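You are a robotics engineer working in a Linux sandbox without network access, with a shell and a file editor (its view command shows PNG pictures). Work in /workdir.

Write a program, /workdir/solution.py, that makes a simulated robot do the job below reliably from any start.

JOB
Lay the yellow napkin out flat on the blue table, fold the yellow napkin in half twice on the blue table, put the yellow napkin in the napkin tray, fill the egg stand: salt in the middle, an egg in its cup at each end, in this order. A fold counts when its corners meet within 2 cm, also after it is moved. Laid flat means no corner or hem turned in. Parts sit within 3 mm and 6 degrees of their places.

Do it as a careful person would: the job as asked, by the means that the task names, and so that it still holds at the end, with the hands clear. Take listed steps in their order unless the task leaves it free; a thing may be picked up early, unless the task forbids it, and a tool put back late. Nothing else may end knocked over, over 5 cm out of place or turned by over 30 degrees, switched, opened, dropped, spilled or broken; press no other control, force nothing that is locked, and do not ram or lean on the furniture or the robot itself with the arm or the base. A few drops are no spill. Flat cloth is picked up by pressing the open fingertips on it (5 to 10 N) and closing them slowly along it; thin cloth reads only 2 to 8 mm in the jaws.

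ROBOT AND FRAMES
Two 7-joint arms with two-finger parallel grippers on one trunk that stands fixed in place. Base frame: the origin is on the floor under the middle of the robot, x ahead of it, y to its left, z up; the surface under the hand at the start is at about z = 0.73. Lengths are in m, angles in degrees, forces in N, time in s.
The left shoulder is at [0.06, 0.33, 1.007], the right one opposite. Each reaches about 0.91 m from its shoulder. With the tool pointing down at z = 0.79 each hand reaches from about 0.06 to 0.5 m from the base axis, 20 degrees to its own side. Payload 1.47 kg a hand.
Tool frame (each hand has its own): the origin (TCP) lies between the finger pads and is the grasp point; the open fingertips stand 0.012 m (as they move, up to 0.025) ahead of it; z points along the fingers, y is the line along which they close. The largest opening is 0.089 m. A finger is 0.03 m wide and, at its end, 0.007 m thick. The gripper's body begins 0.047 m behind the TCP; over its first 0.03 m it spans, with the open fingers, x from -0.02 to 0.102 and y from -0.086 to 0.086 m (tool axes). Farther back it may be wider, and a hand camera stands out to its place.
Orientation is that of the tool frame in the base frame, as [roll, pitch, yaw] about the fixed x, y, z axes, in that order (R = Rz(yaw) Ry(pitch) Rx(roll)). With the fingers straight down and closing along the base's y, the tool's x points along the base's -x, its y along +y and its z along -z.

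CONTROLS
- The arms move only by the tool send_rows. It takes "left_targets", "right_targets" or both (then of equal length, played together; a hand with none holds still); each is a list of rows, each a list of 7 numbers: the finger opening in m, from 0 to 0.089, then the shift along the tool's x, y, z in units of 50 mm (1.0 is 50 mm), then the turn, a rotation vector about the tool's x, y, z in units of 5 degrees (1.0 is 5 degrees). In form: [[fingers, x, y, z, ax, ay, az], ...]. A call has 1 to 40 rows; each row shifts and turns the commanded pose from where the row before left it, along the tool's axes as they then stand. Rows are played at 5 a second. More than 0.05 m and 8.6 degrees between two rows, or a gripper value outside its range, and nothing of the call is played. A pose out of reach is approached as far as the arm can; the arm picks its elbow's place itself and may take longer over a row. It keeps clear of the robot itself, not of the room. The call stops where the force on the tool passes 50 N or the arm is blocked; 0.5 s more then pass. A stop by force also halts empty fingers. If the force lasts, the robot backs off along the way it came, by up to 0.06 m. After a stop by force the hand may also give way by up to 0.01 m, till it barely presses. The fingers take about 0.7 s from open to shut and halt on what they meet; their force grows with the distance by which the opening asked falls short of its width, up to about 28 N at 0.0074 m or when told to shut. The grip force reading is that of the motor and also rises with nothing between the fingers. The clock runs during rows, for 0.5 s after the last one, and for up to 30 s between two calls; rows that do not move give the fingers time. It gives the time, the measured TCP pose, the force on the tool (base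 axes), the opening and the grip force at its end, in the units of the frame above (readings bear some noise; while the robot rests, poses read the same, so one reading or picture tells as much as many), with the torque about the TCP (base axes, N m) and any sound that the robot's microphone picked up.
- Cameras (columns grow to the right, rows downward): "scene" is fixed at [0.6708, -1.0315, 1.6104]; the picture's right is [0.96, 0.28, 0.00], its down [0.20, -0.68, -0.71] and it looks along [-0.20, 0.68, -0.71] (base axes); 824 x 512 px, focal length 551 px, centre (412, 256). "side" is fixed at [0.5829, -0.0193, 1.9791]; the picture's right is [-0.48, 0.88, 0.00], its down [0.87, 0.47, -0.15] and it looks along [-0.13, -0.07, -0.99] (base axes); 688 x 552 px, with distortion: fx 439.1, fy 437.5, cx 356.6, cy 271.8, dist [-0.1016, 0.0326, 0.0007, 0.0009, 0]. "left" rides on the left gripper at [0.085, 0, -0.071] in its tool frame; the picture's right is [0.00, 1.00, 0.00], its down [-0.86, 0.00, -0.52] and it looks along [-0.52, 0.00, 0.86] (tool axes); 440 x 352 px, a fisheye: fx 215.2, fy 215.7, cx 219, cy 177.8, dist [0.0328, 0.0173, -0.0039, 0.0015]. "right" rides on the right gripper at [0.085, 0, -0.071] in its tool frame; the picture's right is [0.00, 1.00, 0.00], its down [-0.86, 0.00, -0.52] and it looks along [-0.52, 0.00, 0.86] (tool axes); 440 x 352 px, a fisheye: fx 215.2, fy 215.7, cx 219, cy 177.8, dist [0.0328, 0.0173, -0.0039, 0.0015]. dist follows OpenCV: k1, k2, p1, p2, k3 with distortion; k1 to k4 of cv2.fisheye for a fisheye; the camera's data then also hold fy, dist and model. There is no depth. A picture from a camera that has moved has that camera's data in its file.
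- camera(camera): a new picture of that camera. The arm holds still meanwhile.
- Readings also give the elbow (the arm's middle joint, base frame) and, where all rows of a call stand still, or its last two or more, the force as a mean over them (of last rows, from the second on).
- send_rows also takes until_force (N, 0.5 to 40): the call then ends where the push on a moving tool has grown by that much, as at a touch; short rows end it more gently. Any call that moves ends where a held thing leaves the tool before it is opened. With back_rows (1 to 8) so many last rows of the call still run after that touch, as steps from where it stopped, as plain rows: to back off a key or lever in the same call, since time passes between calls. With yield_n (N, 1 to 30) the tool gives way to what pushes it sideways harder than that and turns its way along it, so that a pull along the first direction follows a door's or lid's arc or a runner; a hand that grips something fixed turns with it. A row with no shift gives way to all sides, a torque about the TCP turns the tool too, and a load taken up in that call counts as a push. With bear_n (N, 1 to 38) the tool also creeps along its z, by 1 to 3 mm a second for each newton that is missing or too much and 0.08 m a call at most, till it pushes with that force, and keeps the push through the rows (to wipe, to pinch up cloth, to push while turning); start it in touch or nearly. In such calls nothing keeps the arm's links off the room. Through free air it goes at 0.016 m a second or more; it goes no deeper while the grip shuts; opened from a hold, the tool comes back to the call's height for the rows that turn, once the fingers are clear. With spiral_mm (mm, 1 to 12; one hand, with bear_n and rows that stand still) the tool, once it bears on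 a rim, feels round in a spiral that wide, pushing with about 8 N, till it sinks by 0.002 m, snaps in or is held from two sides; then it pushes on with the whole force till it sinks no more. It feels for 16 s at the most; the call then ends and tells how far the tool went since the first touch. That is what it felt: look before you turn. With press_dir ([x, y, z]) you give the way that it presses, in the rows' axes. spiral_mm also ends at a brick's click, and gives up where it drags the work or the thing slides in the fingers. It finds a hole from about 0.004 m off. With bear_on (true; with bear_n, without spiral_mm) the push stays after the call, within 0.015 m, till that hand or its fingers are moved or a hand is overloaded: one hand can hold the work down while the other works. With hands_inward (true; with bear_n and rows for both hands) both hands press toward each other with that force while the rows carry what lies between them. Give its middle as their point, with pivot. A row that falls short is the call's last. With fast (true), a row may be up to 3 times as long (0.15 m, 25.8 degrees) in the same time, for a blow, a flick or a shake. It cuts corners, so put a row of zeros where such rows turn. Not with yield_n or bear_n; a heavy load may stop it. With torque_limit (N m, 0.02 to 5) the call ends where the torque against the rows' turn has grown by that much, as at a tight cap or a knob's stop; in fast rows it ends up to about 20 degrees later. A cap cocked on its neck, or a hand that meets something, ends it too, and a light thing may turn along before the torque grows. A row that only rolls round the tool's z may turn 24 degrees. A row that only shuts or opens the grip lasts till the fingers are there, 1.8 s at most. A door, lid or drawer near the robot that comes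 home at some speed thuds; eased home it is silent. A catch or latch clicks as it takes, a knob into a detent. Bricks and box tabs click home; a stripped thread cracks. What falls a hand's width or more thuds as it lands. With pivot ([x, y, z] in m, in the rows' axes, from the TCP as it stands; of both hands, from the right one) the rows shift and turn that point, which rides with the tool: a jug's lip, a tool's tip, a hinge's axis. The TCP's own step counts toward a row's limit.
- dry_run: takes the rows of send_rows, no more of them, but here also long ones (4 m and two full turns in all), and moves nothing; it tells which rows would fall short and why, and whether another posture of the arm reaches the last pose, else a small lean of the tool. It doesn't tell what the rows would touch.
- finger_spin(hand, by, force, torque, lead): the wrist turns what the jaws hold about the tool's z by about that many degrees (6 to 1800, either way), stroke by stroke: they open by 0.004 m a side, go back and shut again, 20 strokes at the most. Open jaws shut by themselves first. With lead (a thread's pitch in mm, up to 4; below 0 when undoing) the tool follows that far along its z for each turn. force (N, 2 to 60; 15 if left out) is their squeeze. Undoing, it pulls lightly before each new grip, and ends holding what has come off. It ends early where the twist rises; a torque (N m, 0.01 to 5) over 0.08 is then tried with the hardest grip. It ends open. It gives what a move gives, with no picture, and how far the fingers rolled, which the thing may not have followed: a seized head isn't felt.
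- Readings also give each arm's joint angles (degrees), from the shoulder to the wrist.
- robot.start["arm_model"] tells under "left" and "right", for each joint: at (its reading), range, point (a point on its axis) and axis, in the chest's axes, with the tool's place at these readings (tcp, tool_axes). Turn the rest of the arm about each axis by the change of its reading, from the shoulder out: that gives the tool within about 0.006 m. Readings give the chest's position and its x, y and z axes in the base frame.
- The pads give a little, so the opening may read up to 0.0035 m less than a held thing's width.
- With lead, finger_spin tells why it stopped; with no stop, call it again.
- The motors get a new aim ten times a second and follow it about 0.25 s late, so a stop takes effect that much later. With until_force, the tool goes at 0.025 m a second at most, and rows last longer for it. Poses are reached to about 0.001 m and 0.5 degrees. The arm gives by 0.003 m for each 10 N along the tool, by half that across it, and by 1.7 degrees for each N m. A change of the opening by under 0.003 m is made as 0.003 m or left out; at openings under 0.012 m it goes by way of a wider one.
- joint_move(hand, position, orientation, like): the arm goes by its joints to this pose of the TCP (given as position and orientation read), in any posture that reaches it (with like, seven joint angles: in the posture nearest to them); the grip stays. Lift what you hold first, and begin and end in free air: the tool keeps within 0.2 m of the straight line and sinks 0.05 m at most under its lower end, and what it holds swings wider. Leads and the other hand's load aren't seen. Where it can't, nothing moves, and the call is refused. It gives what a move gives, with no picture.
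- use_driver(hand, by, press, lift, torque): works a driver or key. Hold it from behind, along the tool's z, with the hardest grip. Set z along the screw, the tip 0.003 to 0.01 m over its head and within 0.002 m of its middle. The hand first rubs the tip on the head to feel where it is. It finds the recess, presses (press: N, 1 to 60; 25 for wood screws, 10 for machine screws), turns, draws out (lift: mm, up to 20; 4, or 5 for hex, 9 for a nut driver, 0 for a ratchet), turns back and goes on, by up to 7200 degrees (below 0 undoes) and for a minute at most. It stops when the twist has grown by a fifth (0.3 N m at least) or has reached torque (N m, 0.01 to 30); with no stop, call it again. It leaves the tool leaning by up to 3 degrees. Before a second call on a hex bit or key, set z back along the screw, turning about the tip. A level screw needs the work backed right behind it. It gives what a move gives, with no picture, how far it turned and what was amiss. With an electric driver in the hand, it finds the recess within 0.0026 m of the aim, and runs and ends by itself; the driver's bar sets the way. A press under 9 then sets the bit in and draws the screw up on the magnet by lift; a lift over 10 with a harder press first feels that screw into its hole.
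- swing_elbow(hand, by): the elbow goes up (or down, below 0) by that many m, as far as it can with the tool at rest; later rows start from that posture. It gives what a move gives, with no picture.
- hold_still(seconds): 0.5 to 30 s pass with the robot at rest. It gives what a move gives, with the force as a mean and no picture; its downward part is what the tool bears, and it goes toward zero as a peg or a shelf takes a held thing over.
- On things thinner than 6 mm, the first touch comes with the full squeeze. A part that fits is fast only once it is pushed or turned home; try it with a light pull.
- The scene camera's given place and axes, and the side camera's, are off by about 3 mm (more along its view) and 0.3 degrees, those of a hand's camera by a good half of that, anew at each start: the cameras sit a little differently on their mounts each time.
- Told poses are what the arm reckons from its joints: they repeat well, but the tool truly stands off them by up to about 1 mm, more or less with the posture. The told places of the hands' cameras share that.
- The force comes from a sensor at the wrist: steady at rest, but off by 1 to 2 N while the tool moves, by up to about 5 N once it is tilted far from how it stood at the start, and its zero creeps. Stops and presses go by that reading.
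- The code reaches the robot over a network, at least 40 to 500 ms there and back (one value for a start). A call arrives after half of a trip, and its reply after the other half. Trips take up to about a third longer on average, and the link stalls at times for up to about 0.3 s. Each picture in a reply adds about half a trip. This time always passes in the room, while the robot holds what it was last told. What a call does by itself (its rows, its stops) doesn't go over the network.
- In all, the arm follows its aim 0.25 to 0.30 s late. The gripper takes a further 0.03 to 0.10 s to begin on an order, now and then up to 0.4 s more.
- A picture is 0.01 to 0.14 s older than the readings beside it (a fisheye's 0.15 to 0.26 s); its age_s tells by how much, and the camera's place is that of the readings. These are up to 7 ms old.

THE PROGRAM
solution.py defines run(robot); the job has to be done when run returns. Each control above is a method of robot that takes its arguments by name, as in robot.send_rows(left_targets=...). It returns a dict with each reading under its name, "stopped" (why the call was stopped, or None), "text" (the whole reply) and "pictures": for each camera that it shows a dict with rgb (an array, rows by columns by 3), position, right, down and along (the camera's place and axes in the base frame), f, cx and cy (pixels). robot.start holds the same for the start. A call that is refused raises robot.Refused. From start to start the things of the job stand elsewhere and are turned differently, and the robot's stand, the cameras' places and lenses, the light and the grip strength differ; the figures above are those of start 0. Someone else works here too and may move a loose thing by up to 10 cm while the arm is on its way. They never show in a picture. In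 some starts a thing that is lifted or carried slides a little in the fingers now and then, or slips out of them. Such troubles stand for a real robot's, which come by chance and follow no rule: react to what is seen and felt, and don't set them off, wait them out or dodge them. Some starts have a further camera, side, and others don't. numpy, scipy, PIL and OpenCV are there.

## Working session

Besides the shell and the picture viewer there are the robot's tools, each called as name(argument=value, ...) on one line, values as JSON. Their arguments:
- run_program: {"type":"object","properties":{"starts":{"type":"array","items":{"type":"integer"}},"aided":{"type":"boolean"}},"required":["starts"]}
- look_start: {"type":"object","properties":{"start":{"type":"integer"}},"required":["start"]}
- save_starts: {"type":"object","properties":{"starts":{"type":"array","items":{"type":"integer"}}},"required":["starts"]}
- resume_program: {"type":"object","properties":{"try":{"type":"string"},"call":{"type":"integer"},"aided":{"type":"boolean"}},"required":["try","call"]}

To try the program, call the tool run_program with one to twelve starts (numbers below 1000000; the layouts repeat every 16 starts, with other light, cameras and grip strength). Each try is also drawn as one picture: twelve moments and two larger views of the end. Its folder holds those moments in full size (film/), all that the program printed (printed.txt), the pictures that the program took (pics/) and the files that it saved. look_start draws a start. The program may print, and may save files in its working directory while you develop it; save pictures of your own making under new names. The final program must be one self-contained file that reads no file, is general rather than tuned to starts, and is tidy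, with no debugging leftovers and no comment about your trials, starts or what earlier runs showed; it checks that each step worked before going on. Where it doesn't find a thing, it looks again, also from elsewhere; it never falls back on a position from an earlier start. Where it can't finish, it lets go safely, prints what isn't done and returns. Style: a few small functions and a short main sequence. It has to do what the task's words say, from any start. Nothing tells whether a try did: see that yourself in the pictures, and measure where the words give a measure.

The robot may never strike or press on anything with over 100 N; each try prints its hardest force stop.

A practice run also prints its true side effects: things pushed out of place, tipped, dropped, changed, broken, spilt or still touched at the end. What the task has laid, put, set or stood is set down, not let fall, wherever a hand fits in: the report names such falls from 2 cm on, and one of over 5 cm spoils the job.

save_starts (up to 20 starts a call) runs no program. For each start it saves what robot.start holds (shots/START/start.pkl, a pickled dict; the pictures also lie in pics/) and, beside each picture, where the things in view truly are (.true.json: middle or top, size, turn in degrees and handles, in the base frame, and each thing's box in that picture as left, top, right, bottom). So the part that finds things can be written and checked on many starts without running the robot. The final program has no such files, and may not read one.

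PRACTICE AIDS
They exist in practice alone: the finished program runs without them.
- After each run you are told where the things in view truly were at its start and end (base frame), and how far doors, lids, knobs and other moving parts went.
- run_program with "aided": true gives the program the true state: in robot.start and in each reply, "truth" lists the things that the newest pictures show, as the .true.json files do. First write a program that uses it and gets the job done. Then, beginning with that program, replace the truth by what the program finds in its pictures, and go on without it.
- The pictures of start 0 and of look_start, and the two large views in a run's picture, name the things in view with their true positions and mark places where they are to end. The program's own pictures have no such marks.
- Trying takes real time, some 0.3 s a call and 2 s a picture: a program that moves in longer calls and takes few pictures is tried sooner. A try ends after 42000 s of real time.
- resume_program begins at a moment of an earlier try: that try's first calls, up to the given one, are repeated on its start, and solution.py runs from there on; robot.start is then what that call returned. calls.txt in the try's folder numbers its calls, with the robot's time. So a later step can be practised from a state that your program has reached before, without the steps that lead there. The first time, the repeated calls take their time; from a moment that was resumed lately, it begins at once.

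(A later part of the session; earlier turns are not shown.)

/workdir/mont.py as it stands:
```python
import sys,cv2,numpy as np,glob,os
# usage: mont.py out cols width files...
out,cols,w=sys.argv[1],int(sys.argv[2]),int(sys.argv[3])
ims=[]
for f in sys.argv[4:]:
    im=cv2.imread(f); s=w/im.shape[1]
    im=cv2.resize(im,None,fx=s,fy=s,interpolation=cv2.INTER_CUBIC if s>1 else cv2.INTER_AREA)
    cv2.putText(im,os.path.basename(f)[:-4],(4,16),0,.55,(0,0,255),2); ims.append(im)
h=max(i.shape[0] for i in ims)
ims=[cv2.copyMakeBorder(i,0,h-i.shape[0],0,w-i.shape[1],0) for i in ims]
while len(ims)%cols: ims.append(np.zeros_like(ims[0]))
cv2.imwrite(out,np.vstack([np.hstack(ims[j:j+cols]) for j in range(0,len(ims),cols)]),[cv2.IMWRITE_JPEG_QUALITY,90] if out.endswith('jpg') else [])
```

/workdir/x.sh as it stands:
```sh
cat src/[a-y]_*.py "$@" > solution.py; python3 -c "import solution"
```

```bash
cd /workdir; cat src/g_cloth.py
```

```text
# ---------------------------------------------------------------- handling cloth

HELD = 0.0011           # the jaws read more than this with cloth between them
MARGIN = 0.008          # from the cloth's edge to the finger that starts outside it
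TUNE = dict(bite=0.032, sweep=0.045, skim=0.004)
LEANS = Rotation.from_euler('YX', sorted(itertools.product(range(-25, 46, 5), (0, -4, 4, -8, 8)),
                                         key=lambda lean: abs(lean[0]) + 4 * abs(lean[1])), degrees=True).as_matrix()


def tips_at(xy, height, axes, opening):
    """The pose that puts the fingertips over this place, with the hand's lowest point so high above the table."""
    p = at(xy, 0) - TIPS * axes[:, 2]
    return p + UP * (TABLE + height - hand_points(p, axes, opening)[:, 2].min()), axes, opening


class Grip:
    """A pinch across the cloth's edge: one finger starts just outside it, the other stands a bite inside."""

    def __init__(self, hand, site, yaw, bite):
        self.hand, self.site, self.yaw, self.bite = hand, site, yaw, bite
        self.xy = site.xy + site.inward * bite
        choices = down(yaw) @ LEANS
        reached = in_reach(hand, at(site.xy + site.inward * bite / 2, TABLE + 0.005) - TIPS * choices[..., 2], choices)
        self.axes, self.reached = choices[reached.argmax()], reached.any()

    def pose(self, height, opening):
        """The hand with its inner finger at the bite; of leaning fingers, the low corners count."""
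        low_corner = self.axes[:2, 0] * np.clip(-0.03 * self.axes[2, 0], -0.01, 0.01)
        return tips_at(self.xy - self.site.inward * opening / 2 - low_corner, height, self.axes, opening)

    def open(self, height):
        return self.pose(height, self.bite + MARGIN)

    def cost(self, table):
        room = table.leeway(hand_points(*self.open(0)))
        if not self.reached or room < 0.002 or self.site.xy[0] < table.front + 0.002:
            return np.inf
        return 4 * abs(self.axes[2, 1]) + 0.6 * abs(self.axes[2, 0]) + 30 * max(0, 0.008 - room)


def grips_at(table, hand, site, bite):
    """The ways in which this hand can pinch at a site, each with its cost."""
    yaws = SIDE[hand] * ((SIDE[hand] * (bearing(site.inward) + 90) + 5) % 180 - 5 + np.array([0, 180]))
    grips = [Grip(hand, site, yaw, bite) for yaw in yaws if abs(yaw) < 328]
    return [(cost, grip) for cost, grip in ((grip.cost(table), grip) for grip in grips) if cost < np.inf]


class Bar:
    """One or two grips that move as a whole; facing along its yaw, the left hand is on the left."""

    def __init__(self, grips, yaw=None):
        self.grips, self.hands = grips, [g.hand for g in grips]
        self.middle, self.span = np.mean([g.xy for g in grips], 0), np.linalg.norm(grips[0].xy - grips[-1].xy)
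        self.yaw = (bearing(grips[0].xy - grips[1].xy) + 90) % 360 - 180 if yaw is None else yaw

    def pose(self, middle, height, yaw, opening=0.0, floor=TABLE):
        poses = {}
        for g in self.grips:
            xy = middle + turn(UP, yaw - self.yaw)[:2, :2] @ unit(g.xy - self.middle) * self.span / 2
            axes = reaching(g.hand, at(xy, floor + height + TIPS), g.yaw + yaw - self.yaw)
            poses[g.hand] = tips_at(xy, floor - TABLE + height, axes, opening)
        return poses

    def can_turn(self, yaw):
        return all(-8 < SIDE[g.hand] * (g.yaw + yaw - self.yaw) < 328 for g in self.grips)

    def laying(self, end, yaw, way, path, floor=TABLE):
        """Poses that lead along this way to the end, then stroke on with open fingers so that the held edge falls flat."""
        sweep, skim = TUNE['sweep'], TUNE['skim']
        release = (-min(sweep, 0.013), skim), (-sweep, skim), (-sweep, 0.04), (-sweep, 0.11)
        return [self.pose(end - back * way, height, yaw, opening, floor)
                for steps, opening in (((*path, (0, 0.005)), 0.0), (release, 0.03)) for back, height in steps]

    def can(self, arms, table, legs):
        """Whether the hands reach the cloth and then these poses, clear of each other and of the things."""
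        above, on = ({g.hand: g.open(height) for g in self.grips} for height in (0.12, 0))
        for leg in (on, *legs):
            bodies = [hand_points(*pose) for pose in leg.values()]
            if table.leeway(np.concatenate(bodies)) < 0.002 or len(bodies) == 2 and spatial.distance.cdist(*bodies).min() < 0.008:
                return False
        return arms.can(above, on, above, legs[0], legs[-3])


def holding(arms, hands):
    return [h for h in hands if arms.width(h) > HELD]


def let_go(arms, hands):
    arms.move({'rows': 2, **{h: (None, None, 0.035) for h in hands}}, {'step': 0.02, **{h: (arms.position(h) + UP * 0.04,) for h in hands}},
              {h: (at(arms.position(h), max(CLEAR, arms.position(h)[2] + 0.04)),) for h in hands})


def pinch(arms, grips):
    """Gathers the cloth against the inner fingers and lifts it a little. Gives the grips that failed, and then lets go."""
    hands, each = [g.hand for g in grips], lambda pose: {g.hand: pose(g) for g in grips}
    if arms.travel(each(lambda g: g.open(0.12))) or arms.move(each(lambda g: g.open(0.02)), {**each(lambda g: g.open(0.002)), 'step': 0.009}):
        let_go(arms, hands)
        return grips
    arms.move({'rows': 3}, {'rows': 4, **each(lambda g: g.pose(0.002, 0.0))}, bear_n=6)
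    widths = [arms.width(h) for h in hands]
    arms.move(each(lambda g: (g.pose(0.025, 0.0)[0] + at(0.012 * g.site.inward, 0),)), step=0.012)
    log('pinch', TUNE, [(g.hand[0], np.round(g.xy, 3).tolist(), round(g.yaw), np.round(g.axes[2, :2], 2).tolist()) for g in grips], widths, [arms.width(h) for h in hands])
    peek(arms, hands, 'lift')
    failed = [g for g in grips if g.hand not in holding(arms, hands)]
    if failed:
        arms.move(each(lambda g: g.pose(0.005, 0.0)), {'rows': 2, **each(lambda g: g.open(0.005))}, {'rows': 1}, each(lambda g: g.open(0.04)), step=0.015)
        arms.move(each(lambda g: g.open(0.12)))
    return failed


def lift(arms, bar, over, goal, yaw, hang):
    """Raises the napkin over this place and takes it, turning, to the goal."""
    stages = (0.7 * bar.middle + 0.3 * over, 0.4, 0), (0.3 * bar.middle + 0.4 * over + 0.3 * goal, 0.8, 0.25), ((over + goal) / 2, 1, 0.6), (goal, 1, 1)
    return arms.move(*(bar.pose(xy, share * hang, bar.yaw + part * (yaw - bar.yaw)) for xy, share, part in stages), step=0.04)


def stretch(arms, bar, middle, height, yaw):
    """Draws the hands apart till the cloth between them is taut."""
    bar.span = max(bar.span, min(bar.span + 0.2, CLOTH - 0.012))
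    arms.move(bar.pose(middle, height, yaw), step=0.005, until_force=2)
    tips = [arms.position(h) + TIPS * arms.axes(h)[:, 2] for h in HANDS]
    bar.span = np.linalg.norm(tips[0] - tips[1]) - 0.005
    log('stretched', bar.span, arms.state['left_force'], arms.state['right_force'], [arms.width(h) for h in HANDS], napkin(arms, True))


def lay(arms, legs):
    *path, end, opened, stroked, raised, clear = legs
    arms.move(*path, {**end, 'step': 0.015}, {'rows': 1}, step=0.035)
    peek(arms, list(end), 'laid')
    arms.move({**opened, 'rows': 2}, {'rows': 1})
    peek(arms, list(end), 'open')
    arms.move({**stroked, 'step': 0.01}, {**raised, 'step': 0.02}, clear)


def trailing(hang):
    """Distances from the end, and heights, that lower a napkin that hangs so far and drag it a little."""
    return (hang + 0.05, hang + 0.01), (hang - 0.03, hang - 0.04), (0.04, 0.03)


def spreading(patch, bar, whole):
    """How far the napkin hangs from this bar, where the bar starts to lay it in the patch, and its poses from there."""
    hang = np.hypot(CLOTH, 0 if whole else CLOTH - 2 * INSET - bar.span) - bar.grips[0].bite
    side = sum(SIDE[g.hand] * g.site.corner for g in bar.grips) * max(0, 0.12 - bar.span / 2) * (bar.span > 0)
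    end = patch.point(min(hang - CLOTH / 2, 0.76 - patch.centre[0]), side)
    return hang, end - (hang + 0.05) * patch.away, bar.laying(end, patch.yaw, patch.away, trailing(hang))


def choose_bar(arms, table, patch, outline, avoid, chance):
    """The grips that promise to open the napkin most, and whether they hold a whole hem."""
    sites = outline.sites()
    bite = TUNE['bite'] if outline.spread > 0.35 else 0.04
    luck = [chance() - 1.5 * sum(np.linalg.norm(s.xy - xy) < 0.02 for xy in avoid)
            - 0.4 * ramp((s.xy - patch.centre) @ patch.away, 0.06, 0.14) * (1 - s.corner) for s in sites]
    options = {h: [grips_at(table, h, site, bite) for site in sites] for h in HANDS}
    choices = []
    for i, j in itertools.combinations(range(len(sites)), 2):
        if 0.1 < np.linalg.norm(sites[i].xy - sites[j].xy) < 0.35:
            worth, whole = outline.worth(sites[i], sites[j])
            for left, right in ((i, j), (j, i)):
                for (cost, a), (more, b) in itertools.product(options['left'][left], options['right'][right]):
                    bar = Bar([a, b])
                    if abs(bar.yaw) < 115 and bar.can_turn(patch.yaw):
                        choices.append((worth + luck[i] + luck[j] - cost - more - abs(bar.yaw) / 200, bar, whole))
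    for hand, (i, site) in itertools.product(HANDS, enumerate(sites)):
        choices += [(0.8 * site.corner + 0.3 * site.tip + luck[i] - cost - 0.5, Bar([grip], patch.yaw), False) for cost, grip in options[hand][i]]
    for merit, bar, whole in sorted(choices, key=lambda choice: -choice[0]):
        if bar.can(arms, table, spreading(patch, bar, whole)[2]):
            log('BAR', merit, 'whole' if whole else '', round(bar.yaw), bar.span, [round(float(g.site.corner), 2) for g in bar.grips],
                'flip', [round(float(g.site.inward @ heading(bar.yaw)), 1) for g in bar.grips])
            mark(outline, bar)
            return bar, whole
    raise Failed('there is no room to take hold of the napkin')


def make_room(arms, patch, bar):
    """Takes a hand that is not part of the bar out of the way."""
    for hand in set(HANDS) - set(bar.hands):
        arms.travel({hand: (at(arms.position(hand), max(arms.position(hand)[2] + 0.03, CLEAR)), None, OPEN)}, {hand: aside(hand, patch.centre)})


def spread(arms, table, patch, outline, avoid, chance):
    """Lifts the napkin, draws it taut and lays it down moving away from the robot. Gives the places where a pinch failed."""
    bar, whole = choose_bar(arms, table, patch, outline, avoid, chance)
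    make_room(arms, patch, bar)
    failed = pinch(arms, bar.grips)
    if failed:
        return [g.site.xy for g in failed]
    hang, start, _ = spreading(patch, bar, whole)
    bar.span *= 0.98
    lift(arms, bar, outline.middle, start, patch.yaw, hang + 0.01)
    if len(holding(arms, bar.hands)) == 2:
        stretch(arms, bar, start, hang + 0.01, patch.yaw)
    held = [g for g in bar.grips if g.hand in holding(arms, bar.hands)]
    if not held:
        let_go(arms, bar.hands)
        return []
    if len(held) < len(bar.grips):
        log('LOST ONE')
        bar, whole = Bar(held, bar.yaw), False
        make_room(arms, patch, bar)
    lay(arms, spreading(patch, bar, whole)[2])
    return []


def side_bars(table, a, b):
    """The bars that take a side by both its ends, the easiest first."""
    along = unit(b - a)
    sites = [Site(0, xy, normal(along), 1.0, 1.0) for xy in (a + INSET * along, b - INSET * along)]
    pairs = [pair for left, right in (sites, sites[::-1])
             for pair in itertools.product(grips_at(table, 'left', left, TUNE['bite']), grips_at(table, 'right', right, TUNE['bite']))]
    bars = [(cost + more - 0.0005 * (abs(left.yaw) + abs(right.yaw)), Bar([left, right])) for (cost, left), (more, right) in pairs]
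    return [bar for _, bar in sorted(bars, key=lambda pair: pair[0]) if abs(bar.yaw) < 80]


def fold(arms, table, patch, outline):
    """Lays the napkin's near side onto its far side."""
    a, b, c, d = outline.facing(-patch.away)
    yaw, depth = bearing(d - c) - 90, np.linalg.norm(c + d - a - b) / 2
    for bar in side_bars(table, a, b):
        end = (c + d) / 2 - bar.grips[0].bite * heading(yaw)
        length = np.linalg.norm(end - bar.middle)
        path = (0.75 * length, 0.2 * depth), (0.5 * length, 0.33 * depth), (0.25 * length, 0.22 * depth), (0.02, 0.025)
        legs = bar.laying(end, yaw, unit(end - bar.middle), path)
        if bar.can(arms, table, legs):
            mark(outline, bar)
            if pinch(arms, bar.grips):
                return False
            lay(arms, legs)
            return True
    raise Failed('there is no room to fold the napkin')


def turn_round(arms, table, patch, outline):
    """Lifts the folded napkin by its crease and lays it down with a short side toward the robot."""
    a, b, c, d = outline.facing(-patch.away)
    for bar, side in itertools.product(side_bars(table, a, b), (1, -1)):
        yaw, hang = patch.yaw + 90 * side, CLOTH / 2 - bar.grips[0].bite
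        way = -heading(yaw)
        end = patch.centre + way * (hang - CLOTH / 4)
        legs = bar.laying(end, yaw, way, trailing(hang))
        if bar.can_turn(yaw) and bar.can(arms, table, legs):
            mark(outline, bar)
            if pinch(arms, bar.grips):
                return False
            lift(arms, bar, outline.middle, end - (hang + 0.05) * way, yaw, hang + 0.025)
            lay(arms, legs)
            return True
    raise Failed('there is no room to turn the napkin')


def stow(arms, table, patch, outline):
    """Lifts the folded napkin by the middle of its crease and lays it in the tray."""
    tray, (a, b, c, d) = table.one('tray'), outline.facing(-patch.away)
    TUNE['sweep'] = min(TUNE['sweep'], 0.02)
    site = Site(0, (a + b) / 2, normal(unit(b - a)), 0.0, 0.0)
    yaw, hang = (tray.yaw + 45) % 90 - 45, CLOTH / 2 - TUNE['bite']
    way = -heading(yaw)
    end = tray.xy + way * (hang - CLOTH / 4)
    for _, grip in sorted(grips_at(table, 'right', site, TUNE['bite']), key=lambda pair: pair[0]):
        bar = Bar([grip], bearing(site.inward))
        path = (hang + 0.01, hang + 0.045), (hang + 0.01, hang + 0.005), (hang - 0.04, hang - 0.04), (0.03, 0.03)
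        legs = bar.laying(end, yaw, way, path, TABLE + 0.009)
        if bar.can_turn(yaw) and bar.can(arms, table, legs):
            mark(outline, bar)
            make_room(arms, patch, bar)
            if pinch(arms, [grip]):
                return False
            arms.move(bar.pose(0.7 * bar.middle + 0.3 * outline.middle, 0.08, bar.yaw), bar.pose(outline.middle, hang + 0.06, bar.yaw),
                      legs[0], {'rows': 2}, step=0.03)
            lay(arms, legs)
            return True
    raise Failed('there is no room to lay the napkin in the tray')
```

```bash
cd /workdir; cat exp/lib2.py exp/e22.py
```

```text
class Pleat(Grip):
    """A pinch with both fingers on the cloth, which gathers it evenly from both sides."""

    def __init__(self, hand, site, yaw, bite):
        super().__init__(hand, site, yaw, 0)
        self.bite = bite

    def pose(self, height, opening):
        low_corner = self.axes[:2, 0] * np.clip(-0.03 * self.axes[2, 0], -0.01, 0.01)
        return tips_at(self.xy - low_corner, height, self.axes, opening)

    def open(self, height):
        return self.pose(height, 2 * self.bite)


def truth(arms, tag):
    n = napkin(arms, True)
    log('TRUTH', tag, n)
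    return np.array(n['own_corners']) if n else None


def shot(arms, hand, tag):
    NOTES[0] += 1
    im = cv2.resize(arms.picture(hand)['rgb'][20:290, 70:370, ::-1], None, fx=2, fy=2, interpolation=cv2.INTER_CUBIC)
    cv2.imwrite(f'shot_{NOTES[0]:02d}_{tag}.png', im)


def gather(arms, grips, force=8, rows=6):
    hands, each = [g.hand for g in grips], lambda pose: {g.hand: pose(g) for g in grips}
    arms.travel(each(lambda g: g.open(0.12)))
    arms.move(each(lambda g: g.open(0.02)), {**each(lambda g: g.open(0.004)), 'step': 0.009})
    arms.move({'rows': 3}, {'rows': rows, **each(lambda g: g.pose(0.004, 0.0))}, bear_n=force)
    widths = [arms.width(h) for h in hands]
    peek(arms, hands, 'shut')
    arms.move(each(lambda g: g.pose(0.03, 0.0)), step=0.012)
    log('gather', [(g.hand[0], np.round(g.xy, 3).tolist(), round(g.yaw)) for g in grips], widths, [arms.width(h) for h in hands])
    peek(arms, hands, 'lift')


def mid_bars(table, outline, patch, inset, bite):
    a, b, c, d = outline.facing(-patch.away)
    left, right = (a + d) / 2, (b + c) / 2
    along = unit(right - left)
    sites = [Site(0, xy, normal(along), 0.0, 0.0) for xy in (left + inset * along, right - inset * along)]
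    options = [[Pleat(h, s, yaw, bite) for yaw in SIDE[h] * ((SIDE[h] * (bearing(s.inward) + 90) + 5) % 180 - 5 + np.array([180, 0]))]
               for h, s in zip(HANDS, sites)]
    return [Bar([l, r]) for l, r in itertools.product(*options) if l.cost(table) + r.cost(table) < np.inf]


def halve(arms, table, patch, outline, turns, inset=0.02, bite=0.02, force=6):
    for bar, (angle, sign) in itertools.product([b for more in (0, 0.008, 0.016) for b in mid_bars(table, outline, patch, inset + more, bite)], turns):
        yaw, hang = patch.yaw + angle, CLOTH / 2 - bite
        way = sign * heading(yaw)
        end = patch.centre + way * (hang - CLOTH / 4)
        legs = bar.laying(end, yaw, way, trailing(hang))
        log('try', angle, bar.can_turn(yaw), [round(float(min(table.leeway(hand_points(*p)) for p in leg.values())), 3) for leg in legs])
        if bar.can_turn(yaw) and bar.can(arms, table, legs):
            mark(outline, bar)
            log('HALVE', angle, sign)
            gather(arms, bar.grips, force)
            arms.move(bar.pose(bar.middle, hang + 0.02, bar.yaw), step=0.02)
            truth(arms, 'up')
            arms.move(bar.pose(end - (hang + 0.05) * way, hang + 0.02, yaw), {'rows': 2}, step=0.03)
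            truth(arms, 'turned')
            lay(arms, legs)
            return True
    raise Failed('no room')


def start(robot):
    arms = Arms(robot)
    ARMS.append(arms)
    table = Table(arms)
    return arms, table, choose_patch(table)


def run(robot):
    try:
        main(*start(robot))
    except Exception:
        import traceback
        log(*traceback.format_exc().split('\n')[-8:])


def unwind(arms):
    for hand in HANDS:
        q = arms.state[hand + '_joint angles']
        if abs(q[0]) > 90:
            v = from_shoulder(hand, arms.position(hand))
            inward = -SIDE[hand] * bearing(v)
            like = [inward, 10, 0, q[3], 0, q[5], q[6]]
            try:
                arms.state.update(arms.robot.joint_move(hand=hand, position=arms.state[hand + '_position'], orientation=arms.state[hand + '_orientation'], like=like))
                log('UNWOUND', hand, np.round(q), np.round(arms.state[hand + '_joint angles']))
            except arms.robot.Refused as e:
                log('REFUSED', str(e))


def pleats_at(table, hand, site, bite):
    yaws = SIDE[hand] * ((SIDE[hand] * (bearing(site.inward) + 90) + 5) % 180 - 5 + np.array([180, 0]))
    return [(0, g) for g in (Pleat(hand, site, yaw, bite) for yaw in yaws) if g.cost(table) < np.inf]


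def quarter(arms, table, patch, outline, open_hand, bite=0.032, inset=0.012, offset=0.015, sign=-1):
    a, b, c, d = outline.facing(-patch.away)
    ends = {'left': (a + d) / 2, 'right': (b + c) / 2}
    other = 'left' if open_hand == 'right' else 'right'
    across = unit(ends[other] - ends[open_hand])
    yaw = bearing(ends['left'] - ends['right']) - 90
    way = sign * heading(yaw)
    options = {open_hand: grips_at(table, open_hand, Site(0, ends[open_hand] - offset * way, across, 0, 0), bite),
               other: pleats_at(table, other, Site(0, ends[other] - inset * across, way, 0, 0), 0.02)}
    for (_, l), (_, r) in itertools.product(options['left'], options['right']):
        bar = Bar([l, r], yaw)
        hang = CLOTH / 2
        end = bar.middle + way * ((patch.centre - bar.middle) @ way + CLOTH / 4 - 0.018)
        legs = bar.laying(end, yaw, way, trailing(hang))
        if bar.can(arms, table, legs):
            mark(outline, bar)
            gather(arms, bar.grips)
            arms.move(bar.pose(bar.middle, hang + 0.02, bar.yaw), step=0.02)
            truth(arms, 'up')
            lay(arms, legs)
            return True
    raise Failed('no room')


def ferry(arms, table, patch, outline, site, goal, floor=TABLE, bite=0.032):
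    reach = np.linalg.norm(site.xy - outline.middle)
    hang = 2 * reach - bite
    for _, grip in sorted(grips_at(table, 'right', site, bite), key=lambda pair: pair[0]):
        bar = Bar([grip], bearing(site.inward))
        way = unit(site.xy - outline.middle)
        end = goal + way * (reach - bite)
        path = (hang + 0.01, hang + 0.045), (hang + 0.01, hang + 0.005), (hang - 0.04, hang - 0.04), (0.03, 0.03)
        legs = bar.laying(end, bar.yaw, way, path, floor)
        if bar.can(arms, table, legs):
            mark(outline, bar)
            gather(arms, [grip])
            arms.move(bar.pose(0.7 * bar.middle + 0.3 * outline.middle, 0.08, bar.yaw), bar.pose(outline.middle, hang + 0.06, bar.yaw),
                      legs[0], {'rows': 2}, step=0.03)
            truth(arms, 'carried')
            lay(arms, legs)
            return True
    raise Failed('no room to ferry')


def side_site(outline, way, share=0.5):
    a, b, c, d = outline.facing(way)
    return Site(0, a + share * (b - a), normal(unit(b - a)), 0, 0)


def press(arms, hand, xy, yaw, force, drag=(0, 0), tag='press'):
    axes = reaching(hand, at(xy, 0.76), yaw)
    pose = lambda p, h: {hand: tips_at(p, h, axes, 0.0)}
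    arms.travel(pose(xy, 0.1))
    arms.move(pose(xy, 0.035), {'rows': 1})
    shot(arms, hand, 'before')
    arms.move({**pose(xy, 0.004), 'step': 0.009})
    arms.move({'rows': 4}, {**pose(xy + drag, 0.004), 'step': 0.005, 'rows': 3}, bear_n=force)
    log('pressed', arms.state[hand + '_force'], arms.position(hand))
    arms.move({**pose(xy + drag, 0.035), 'step': 0.012}, {'rows': 2})
    shot(arms, hand, tag)
    truth(arms, tag)
    arms.move(pose(xy + drag, 0.1))


def fold_over(arms, table, patch, outline, insets, bite, beyond=0.0):
    a, b, c, d = outline.facing(-patch.away)
    along = unit(b - a)
    sites = [Site(0, xy, normal(along), 1.0, 1.0) for xy in (a + insets[0] * along, b - insets[1] * along)]
    yaw, depth = bearing(d - c) - 90, np.linalg.norm(c + d - a - b) / 2
    l, r = (max(grips_at(table, h, s, bite), key=lambda pair: abs(pair[1].yaw))[1] for h, s in zip(HANDS, sites))
    bar = Bar([l, r])
    end = (c + d) / 2 - (bite - beyond) * heading(yaw) + heading(yaw + 90) * (insets[1] - insets[0]) / 2
    length = np.linalg.norm(end - bar.middle)
    path = (0.75 * length, 0.2 * depth), (0.5 * length, 0.33 * depth), (0.25 * length, 0.22 * depth), (0.02, 0.025)
    legs = bar.laying(end, yaw, unit(end - bar.middle), path)
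    log('can', bar.can(arms, table, legs), bar.span)
    mark(outline, bar)
    gather(arms, bar.grips)
    lay(arms, legs)


def quick(robot):
    """start() without the survey, for layout 12"""
    arms = Arms(robot)
    ARMS.append(arms)
    table = Table.__new__(Table)
    table.front, table.left = 0.42, 0.445
    table.things = [Thing('tray', (0.678, -0.331), -109), Thing('stand', (0.715, 0.27), 90), Thing('holder', (0.5, 0.27), 90),
                    Thing('salt', (0.603, 0.241)), Thing('egg', (0.442, 0.225))]
    arms.hue['right'] = table_hue(robot.start['pictures']['right'])
    return arms, table, Patch((0.605, -0.02), 0)


start = quick


def main(arms, table, patch):
    unwind(arms)
    for x, opening, force, rows in ((0.6, 0.08, 8, 12), (0.68, 0.06, 3, 10), (0.515, 0.045, 16, 10)):
        c = truth(arms, 'start')
        y = np.interp(x, c[[1, 0], 0], c[[1, 0], 1]) + 0.024
        g = Pleat('right', Site(0, np.array([x, y]), np.array([1.0, 0]), 0, 0), -90, opening / 2)
        arms.travel({'right': g.open(0.08)})
        arms.move({'right': g.open(0.015)}, {'right': g.open(0.003), 'step': 0.009})
        arms.move({'rows': 7}, bear_n=force)
        z = arms.position('right')[2]
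        arms.move({'rows': rows, 'right': (None, None, 0.0)}, bear_n=force)
        d = truth(arms, 'shut')
        log('TRIAL', opening, force, 'z', z, arms.position('right')[2], 'moved', np.round((d - c)[:, 0] * 1000), np.array([arms.width('right')]))
        shot(arms, 'right', 'shut')
        arms.move({'right': g.pose(0.03, 0)}, step=0.012)
        shot(arms, 'right', 'lift')
        log('lifted', np.round((truth(arms, 'lift') - c)[:, 0] * 1000), np.array([arms.width('right')]))
        arms.move({'right': g.pose(0.004, 0)}, step=0.012)
        arms.move({'rows': 2}, {'rows': 6, 'right': (None, None, opening)}, bear_n=6)
        arms.move({'right': g.open(0.04)})
        shot(arms, 'right', 'undone')
    truth(arms, 'end')
```

```bash
cd /workdir; sed -i "s/arms.move({'rows': 7}, bear_n=force)/arms.move({'rows': 7, 'right': ()}, bear_n=force)/" exp/e22.py; sh x.sh exp/lib2.py exp/e22.py; cat src/f_napkin.py src/y_debug.py src/z_main.py dev/show.sh
```

```text
# ---------------------------------------------------------------- reading the napkin

STRIPE = 0.025
STRIPE_MARGINS = (0.017, 0.042)         # between the outer stripes and their hems
INSET = 0.015                           # from a corner to the middle of the fingers

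# A place to pinch: its index on the rim, how surely it is a corner of the cloth, and how far it stands out.
Site = collections.namedtuple('Site', 'index xy inward corner tip')


def normal(v):
    return np.array([-v[1], v[0]])


def meeting(p, u, q, v):
    """Where the line through p along u meets the line through q along v."""
    return p + u * cross(q - p, v) / cross(u, v)


class Outline:
    """The napkin as seen from above: its rim, counterclockwise, and its white stripes."""

    def __init__(self, view, mask):
        self.view, self.rim = view, trace(view, mask)
        self.middle = view.xy[mask].mean(0)
        self.spread = cv2.contourArea(self.rim.astype(np.float32)) / CLOTH ** 2
        self.white = (view.yellow < 0.66 * np.percentile(view.yellow[mask], 70)).astype(np.float32)
        back, ahead = self.rim - np.roll(self.rim, 14, 0), np.roll(self.rim, -14, 0) - self.rim
        self.bend = np.degrees(np.arctan2(cross(back, ahead), (back * ahead).sum(1)))
        self.tips = np.flatnonzero((self.bend == ndimage.maximum_filter1d(self.bend, 25, mode='wrap')) & (self.bend > 33))

    def walk(self, i, way):
        return self.rim[(i + way * np.arange(400)) % len(self.rim)]

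    def stripe_beside(self, points, inward):
        """How well a stripe runs along these points at one of the margins that it keeps from a hem."""
        near = np.linspace(0.002, 0.006, 3)
        margins = np.add.outer(STRIPE_MARGINS, (-0.002, 0, 0.002)).reshape(-1, 1, 1, 1)
        inner, outer = (self.view.sample(self.white, points + (margins + offsets[:, None, None]) * inward).mean((1, 2))
                        for offsets in (np.r_[near, STRIPE - near], np.r_[-near, STRIPE + near]))
        return (inner - outer).max()

    def corner(self, i):
        """How surely a tip is a corner of the cloth: square, with a stripe along one of its hems."""
        ahead, back = self.walk(i, 1), self.walk(i, -1)
        flanks = unit(ahead[40] - ahead[8]), unit(back[40] - back[8])
        if abs(flanks[0] @ flanks[1]) > 0.32:
            return 0.0
        apex = meeting(ahead[8], flanks[0], back[8], flanks[1])
        match = max(self.stripe_beside(apex + np.outer(np.arange(0.008, 0.06, 0.003), a), b) for a, b in (flanks, flanks[::-1]))
        return ramp(match, 0.45, 0.7) * ramp(np.linalg.norm(apex - self.rim[i]), 0.016, 0.007)

    def hem(self, i, j):
        """How surely the rim from i to j is one hem: straight, with the stripes beside it or square to it."""
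        count, chord = (j - i) % len(self.rim), self.rim[j] - self.rim[i]
        straight = ramp(np.linalg.norm(chord) * 1000 / max(count, 1), 0.88, 0.96)
        if not straight or not 80 < count < 370:
            return 0.0
        points, inward = self.walk(i, 1)[6:count - 6:4], normal(unit(chord))
        band = self.view.sample(self.white, points + np.arange(0.005, 0.05, 0.004)[:, None, None] * inward)
        square = band.mean(0).var() / (band.var() + 0.02)
        return straight * max(0.15, ramp(self.stripe_beside(points, inward), 0.25, 0.6), 0.8 * ramp(square, 0.4, 0.7))

    def sites(self):
        sites, step = [], round(INSET * 1000)
        for i in self.tips:
            ahead, back, corner, tip = self.walk(i, 1), self.walk(i, -1), self.corner(i), ramp(self.bend[i], 30, 100)
            sites += [Site(i, flank[step], way * normal(unit(flank[42] - flank[6])), corner, 0.6 * tip) for way, flank in ((1, ahead), (-1, back))]
            if self.bend[i] > 55:
                sites.append(Site(i, ahead[0], unit(ahead[25] + back[25] - 2 * ahead[0]), corner, tip))
        for i in range(0, len(self.rim), 18):
            if np.abs(np.roll(self.bend, 16 - i)[:33]).max() < 33:
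                sites.append(Site(i, self.rim[i], normal(unit(self.walk(i, 1)[14] - self.walk(i, -1)[14])), 0.0, 0.0))
        return sites

    def worth(self, a, b):
        """How much holding these two sites promises to open the napkin, and whether they end one whole hem."""
        a, b = (a, b) if (b.index - a.index) % len(self.rim) < len(self.rim) / 2 else (b, a)
        chord, hem = self.rim[b.index] - self.rim[a.index], self.hem(a.index, b.index)
        length, across = np.linalg.norm(chord), ramp(min(s.inward @ normal(unit(chord)) for s in (a, b)), 0.5, 0.9)
        whole = hem * ramp(length, CLOTH - 0.03, CLOTH - 0.012) * (length < CLOTH + 0.015) * ramp(min(a.tip, b.tip), 0.2, 0.4)
        doubled = hem * min(a.corner, b.corner) * (length < CLOTH - 0.03)
        ends = sum(0.8 * s.corner + 0.3 * s.tip for s in (a, b)) * (1 - 0.7 * doubled)
        return ends + min(length, 0.33) / 0.3 + (1.5 * hem + 2 * whole) * (0.7 + 0.3 * across), whole > 0.3

    def quadrangle(self):
        """The corners of the four lines that fit the rim best, counterclockwise."""
        rough = cv2.boxPoints(cv2.minAreaRect(self.rim.astype(np.float32)))
        rough = rough[::1 if cross(rough[1] - rough[0], rough[2] - rough[1]) > 0 else -1]
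        lines = []
        for a, b in zip(rough, np.roll(rough, -1, 0)):
            share = (self.rim - a) @ (b - a) / ((b - a) @ (b - a))
            side = self.rim[(np.abs(share - 0.5) < 0.36) & (cross(unit(b - a), self.rim - self.middle) < 0)]
            lines.append(cv2.fitLine(side.astype(np.float32), cv2.DIST_L1, 0, 1e-4, 1e-3).reshape(2, 2))
        return np.array([meeting(p, u, q, v) for (u, p), (v, q) in zip(np.roll(lines, 1, 0), lines)], float)

    def facing(self, way):
        """The corners, counterclockwise, beginning with the side that faces this way."""
        corners = self.quadrangle()
        sides = np.roll(corners, -1, 0) - corners
        return np.roll(corners, -np.argmax([cross(way, unit(side)) for side in sides]), 0)

    def sides(self):
        corners = self.quadrangle()
        return np.linalg.norm(np.roll(corners, -1, 0) - corners, axis=1)

    def blunt(self):
        return np.array([np.linalg.norm(self.rim - corner, axis=1).min() for corner in self.quadrangle()])

    def is_flat(self):
        return self.spread > 0.94 and self.sides().min() > CLOTH - 0.018 and self.blunt().max() < 0.008


def aside(hand, xy):
    return at((0.38, xy[1] + SIDE[hand] * 0.3), 1.06), down(270 * SIDE[hand]), OPEN


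def view_napkin(arms, table, xy):
    """Looks from above, and again from elsewhere while the napkin is not wholly in view."""
    others = [table.spot(0.2, 0.5), table.spot(0.2, 0.25), table.spot(0.2, 0.75)]
    for attempt in range(5):
        xy = np.clip(xy, table.spot(0.1, 0.8), table.spot(0.26, 0.25))
        arms.travel({'right': eye(xy, 0.42, -270), 'left': aside('left', (0, min(xy[1], table.left - 0.4)))})
        view = Overhead(arms.picture('right'), xy, 0.32)
        mask = napkin_mask(view) & (view.xy[..., 0] > table.front - 0.03)
        if mask.sum() < 3000:
            xy = others[attempt % 3]
            continue
        outline = Outline(view, mask)
        note(arms, outline)
        if np.abs(outline.rim[:, 1] - xy[1]).max() < 0.22 or np.abs(outline.middle[1] - xy[1]) < 0.03:
            return outline
        xy = outline.middle
    raise Failed('the napkin is not in view')

# ---- debugging
ARMS = []
NOTES = [0]
RNG = []
LAST = []


def log(*items):
    def short(v):
        if isinstance(v, (float, np.floating)):
            return f'{v:.3f}'
        if isinstance(v, np.ndarray):
            return str(np.round(v, 4).tolist())
        if isinstance(v, dict) and 'own_corners' in v:
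            return f"own={v['own_corners']} top={v['top_z']} open={v['lies_open']}"
        return v.split('; the commanded')[0][:200] if isinstance(v, str) else str(v)
    with open('log.txt', 'a') as f:
        f.write(f"{ARMS[0].state['time']:6.1f} " + ' '.join(short(v) for v in items) + '\n')


def napkin(arms, fresh=False):
    if fresh:
        arms.state.update(arms.robot.camera(camera='scene'))
    t = arms.state.get('truth') or []
    found = [o for o in (t['things'] if isinstance(t, dict) else t) if o['name'] == 'yellow napkin']
    return found[0] if found else None


def retune():
    if not RNG:
        RNG.append(np.random.default_rng(int(abs(ARMS[0].robot.start['left_position'][0]) * 1e4)))
    TUNE['bite'] = [0.024, 0.032][RNG[0].integers(2)]
    TUNE['sweep'], TUNE['skim'] = [(0, 0.004), (0.05, 0.003), (0.05, 0.003), (0.05, 0.012)][RNG[0].integers(4)]


def mark(o, bar):
    name, im, px = LAST
    for g in bar.grips:
        cv2.arrowedLine(im, px(g.site.xy - g.site.inward * MARGIN), px(g.xy), (0, 0, 255) if g.hand == 'right' else (255, 0, 0), 3, tipLength=.3)
    cv2.putText(im, f"b{TUNE['bite'] * 1000:.0f} s{TUNE['sweep'] * 1000:.0f} k{TUNE['skim'] * 1000:.0f}", (5, 478), 0, 1, (0, 0, 0), 2)
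    cv2.imwrite(name, im)


def peek(arms, hands, tag):
    NOTES[0] += 1
    crops = [arms.picture(h)['rgb'][140:290, 145:295, ::-1] for h in hands]
    im = cv2.resize(np.hstack(crops + [np.zeros_like(crops[0])] * (2 - len(crops))), None, fx=2, fy=2, interpolation=cv2.INTER_CUBIC)
    cv2.putText(im, f"{arms.state['time']:.0f} {tag} {TUNE['bite']} {TUNE['sweep']} {TUNE['skim']} {[round(arms.width(h) * 1000, 1) for h in hands]}", (5, 290), 0, .8, (0, 255, 0), 2)
    cv2.imwrite(f'peek_{NOTES[0]:02d}_{tag}.png', im)


def note(arms, o):
    pic = dict(arms.state['pictures']['right'], hue=arms.hue['right'])
    view = Overhead(pic, o.view.xy.mean((0, 1)), 0.26)
    im = np.ascontiguousarray(cv2.remap(pic['rgb'], view.uv, None, cv2.INTER_CUBIC)[::-1, ::-1, ::-1])
    px = lambda p: tuple(int(round(x)) for x in (np.array(im.shape[1::-1]) - 1 - (np.asarray(p[:2]) - view.origin)[::-1] / view.cell))
    for i in o.tips:
        if o.corner(i) > 0:
            cv2.putText(im, f'{o.corner(i):.1f}', px(o.rim[i]), 0, .7, (255, 255, 255), 2)
    n = napkin(arms)
    for p in n['own_corners'] if n else []:
        cv2.drawMarker(im, px(p), (0, 255, 0), 0, 12, 2)
    cv2.putText(im, f"t={arms.state['time']:.0f} a={o.spread:.2f}", (5, 510), 0, 1, (0, 0, 0), 2)
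    NOTES[0] += 1
    cv2.imwrite(f'nap_{NOTES[0]:02d}.png', im)
    LAST[:] = f'nap_{NOTES[0]:02d}.png', im, px
    log('view', NOTES[0], o.spread, np.round(o.sides(), 3), np.round(o.blunt() * 1000), n)
    log('joints', *(np.round(arms.state[h + '_joint angles']).astype(int) for h in HANDS))


def note_things(arms, view, found, merit):
    pic = [p for p in arms.state['pictures'].values()][-1]
    im = np.ascontiguousarray(cv2.remap(pic['rgb'], view.uv, None, cv2.INTER_CUBIC)[..., ::-1])
    names = {'cup': 'egg cup', 'egg': 'boiled egg', 'salt': 'salt shaker', 'holder': 'pulp egg holder', 'stand': 'egg stand', 'tray': 'tray'}
    NOTES[0] += 1
    for t in found:
        cv2.polylines(im, [np.round((view.silhouette(t.body()) - view.origin) / view.cell * 8).astype(np.int32)[:, ::-1]], True, (0, 0, 255), 1, cv2.LINE_AA, 3)
        T = arms.state.get('truth') or []
        T = [o.get('centre', o.get('top')) for o in (T['things'] if isinstance(T, dict) else T) if o['name'] == names[t.kind]]
        error = min((t.xy - c[:2] for c in T), key=np.linalg.norm) * 1000 if T else None
        log('seen', NOTES[0], t.kind, t.xy, t.foot, 'lying' if t.lying else '', round(t.yaw), merit, 'err', None if error is None else np.round(error, 1))
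    cv2.imwrite(f'thing_{NOTES[0]:02d}.png', im[::-1, ::-1])


def seated(arms):
    T = arms.state.get('truth') or []
    T = T['things'] if isinstance(T, dict) else T
    stand = [o['centre'] for o in T if o['name'] == 'egg stand']
    if not stand:
        return 'no stand in truth'
    rel = lambda o: np.round((np.array(o['centre']) - stand[0]) * 1000).astype(int).tolist()[:2]
    return ' '.join(f"{o['name'].split()[-1]}{rel(o)}z{o['foot_top_z'][0]}t{o['tilt']}".replace(' ', '') for o in T
                    if o['name'] in ('egg cup', 'boiled egg', 'salt shaker') and abs(rel(o)[0]) < 40)


def run(robot):
    arms = Arms(robot)
    ARMS.append(arms)
    try:
        table = Table(arms)
        patch = choose_patch(table)
        if any(t.kind in RADIUS and t.foot == TABLE and gap(patch.corners, t.xy) < 0.06 for t in table.things):
            calibrate(arms, table)
            clear_patch(arms, table, patch)
        avoid, rng = [], np.random.default_rng(0)
        for attempt in range(9):
            outline = view_napkin(arms, table, patch.centre)
            if outline.is_flat() or attempt > 4 and outline.spread > 0.93:
                break
            if attempt == 8:
                return
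            retune()
            failed = spread(arms, table, patch, outline, avoid, lambda: rng.uniform(0, 0.2))
            avoid = avoid + failed if failed else []
        for step in (fold, turn_round, fold, stow):
            for attempt in range(2):
                retune()
                if step is fold and TUNE['sweep'] == 0:
                    retune()
                log(step.__name__.upper())
                done = step(arms, table, patch, outline)
                outline = view_napkin(arms, table, table.one('tray').xy if done and step is stow else patch.centre)
                if done:
                    break
    except Exception:
        import traceback
        log(*traceback.format_exc().split('\n')[-6:])
# sheet of napkin views and peeks of one run folder
rm -f v/b.png
rm -f v/a.png; python3 mont.py v/a.png 5 384 $1/nap_* 2>/dev/null; python3 mont.py v/b.png 5 384 $(ls $1/peek_* $1/shot_* 2>/dev/null | sort -t_ -k3); python3 -c "
import cv2,numpy as np
cv2.imwrite('v/m.jpg',np.vstack([i for i in map(cv2.imread,('v/a.png','v/b.png')) if i is not None]))"
```

resume_program(try="017_start12", call=90, aided=true)

```text
start 12: the program ran to its end; ended at 212 s after 44 calls; force stops 0; side effects: none; picture: runs/023_start12/film.png
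truly, at the start (base frame, m): yellow napkin middle [0.696, -0.058, 0.748], its own corners [[0.765, -0.05, 0.731], [0.751, -0.138, 0.738], [0.677, -0.128, 0.738], [0.694, 0.047, 0.731]], 20% lying open; blue table top [0.701, -0.065, 0.73], turned -90.0 degrees; tray top [0.678, -0.331, 0.736], turned -109.0 degrees; egg cup middle [0.597, 0.397, 0.753], turned 177.0 degrees; boiled egg middle [0.516, 0.381, 0.758], turned -133.0 degrees; egg cup middle [0.755, 0.12, 0.753], turned 128.0 degrees; boiled egg middle [0.442, 0.225, 0.758], turned -25.0 degrees; salt shaker middle [0.603, 0.241, 0.76], turned 26.0 degrees; pulp egg holder middle [0.5, 0.27, 0.74], turned -90.0 degrees; napkin tray middle [0.678, -0.331, 0.744], turned -109.0 degrees
truly, at the end (base frame, m): yellow napkin middle [0.604, -0.02, 0.733], its own corners [[0.756, -0.114, 0.737], [0.458, -0.102, 0.732], [0.445, -0.09, 0.731], [0.755, -0.102, 0.731]], 48% lying open; blue table top [0.701, -0.065, 0.73], turned -90.0 degrees; tray top [0.678, -0.331, 0.736], turned -109.0 degrees; egg cup middle [0.597, 0.397, 0.753], turned 177.0 degrees; boiled egg middle [0.516, 0.381, 0.758], turned -133.0 degrees; egg cup middle [0.616, 0.319, 0.753], turned 98.0 degrees; boiled egg middle [0.442, 0.225, 0.758], turned -25.0 degrees; salt shaker middle [0.603, 0.241, 0.76], turned 26.0 degrees; napkin tray middle [0.678, -0.331, 0.744], turned -109.0 degrees; pulp egg holder middle [0.5, 0.27, 0.74], turned -90.0 degrees; egg stand middle [0.715, 0.27, 0.74], turned -90.0 degrees
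```

```bash
cd /workdir; grep -v -e CANNOT -e joints runs/023_start12/log.txt | cut -c1-220; sh dev/show.sh runs/023_start12
```

```text
 151.5 UNWOUND right [176.0, -57.0, -91.0, 54.0, -62.0, 108.0, 135.0] [26.0, 32.0, 7.0, 58.0, -4.0, 90.0, 113.0]
 151.5 TRUTH start own=[[0.775, -0.088, 0.741], [0.44, -0.086, 0.74], [0.43, -0.078, 0.731], [0.766, -0.089, 0.732]] top=0.754 open=0.48
 163.3 TRUTH shut own=[[0.735, -0.114, 0.739], [0.485, -0.11, 0.739], [0.469, -0.102, 0.731], [0.729, -0.111, 0.731]] top=0.761 open=0.43
 163.3 TRIAL 0.080 8 z 0.747 0.757 moved [-40.0, 45.0, 39.0, -37.0] [0.0105]
 165.0 TRUTH lift own=[[0.73, -0.121, 0.739], [0.483, -0.111, 0.738], [0.468, -0.102, 0.731], [0.729, -0.111, 0.731]] top=0.784 open=0.43
 165.0 lifted [-45.0, 43.0, 38.0, -37.0] [0.0105]
 170.9 TRUTH start own=[[0.753, -0.112, 0.739], [0.456, -0.099, 0.738], [0.443, -0.088, 0.731], [0.751, -0.102, 0.731]] top=0.759 open=0.48
 181.2 TRUTH shut own=[[0.724, -0.116, 0.742], [0.455, -0.1, 0.738], [0.442, -0.089, 0.731], [0.726, -0.107, 0.732]] top=0.754 open=0.45
 181.2 TRIAL 0.060 3 z 0.753 0.757 moved [-29.0, -1.0, -1.0, -25.0] [0.0107]
 182.9 TRUTH lift own=[[0.71, -0.122, 0.737], [0.455, -0.1, 0.738], [0.442, -0.089, 0.731], [0.712, -0.111, 0.731]] top=0.774 open=0.45
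 182.9 lifted [-43.0, -1.0, -1.0, -39.0] [0.0107]
 194.1 TRUTH start own=[[0.754, -0.114, 0.737], [0.457, -0.1, 0.738], [0.443, -0.089, 0.731], [0.753, -0.102, 0.731]] top=0.758 open=0.48
 204.4 TRUTH shut own=[[0.755, -0.114, 0.737], [0.478, -0.098, 0.735], [0.468, -0.092, 0.731], [0.753, -0.102, 0.731]] top=0.751 open=0.46
 204.4 TRIAL 0.045 16 z 0.755 0.757 moved [1.0, 21.0, 25.0, 0.0] [0.0107]
 206.1 TRUTH lift own=[[0.756, -0.114, 0.737], [0.478, -0.106, 0.731], [0.461, -0.095, 0.731], [0.755, -0.102, 0.731]] top=0.765 open=0.47
 206.1 lifted [2.0, 21.0, 18.0, 2.0] [0.0107]
 211.8 TRUTH end own=[[0.756, -0.114, 0.737], [0.458, -0.102, 0.732], [0.445, -0.09, 0.731], [0.755, -0.102, 0.731]] top=0.754 open=0.48[ WARN:0@0.010] global loadsave.cpp:275 findDecoder imread_('v/a.png'): can't open/read file: check file path/integrity
```

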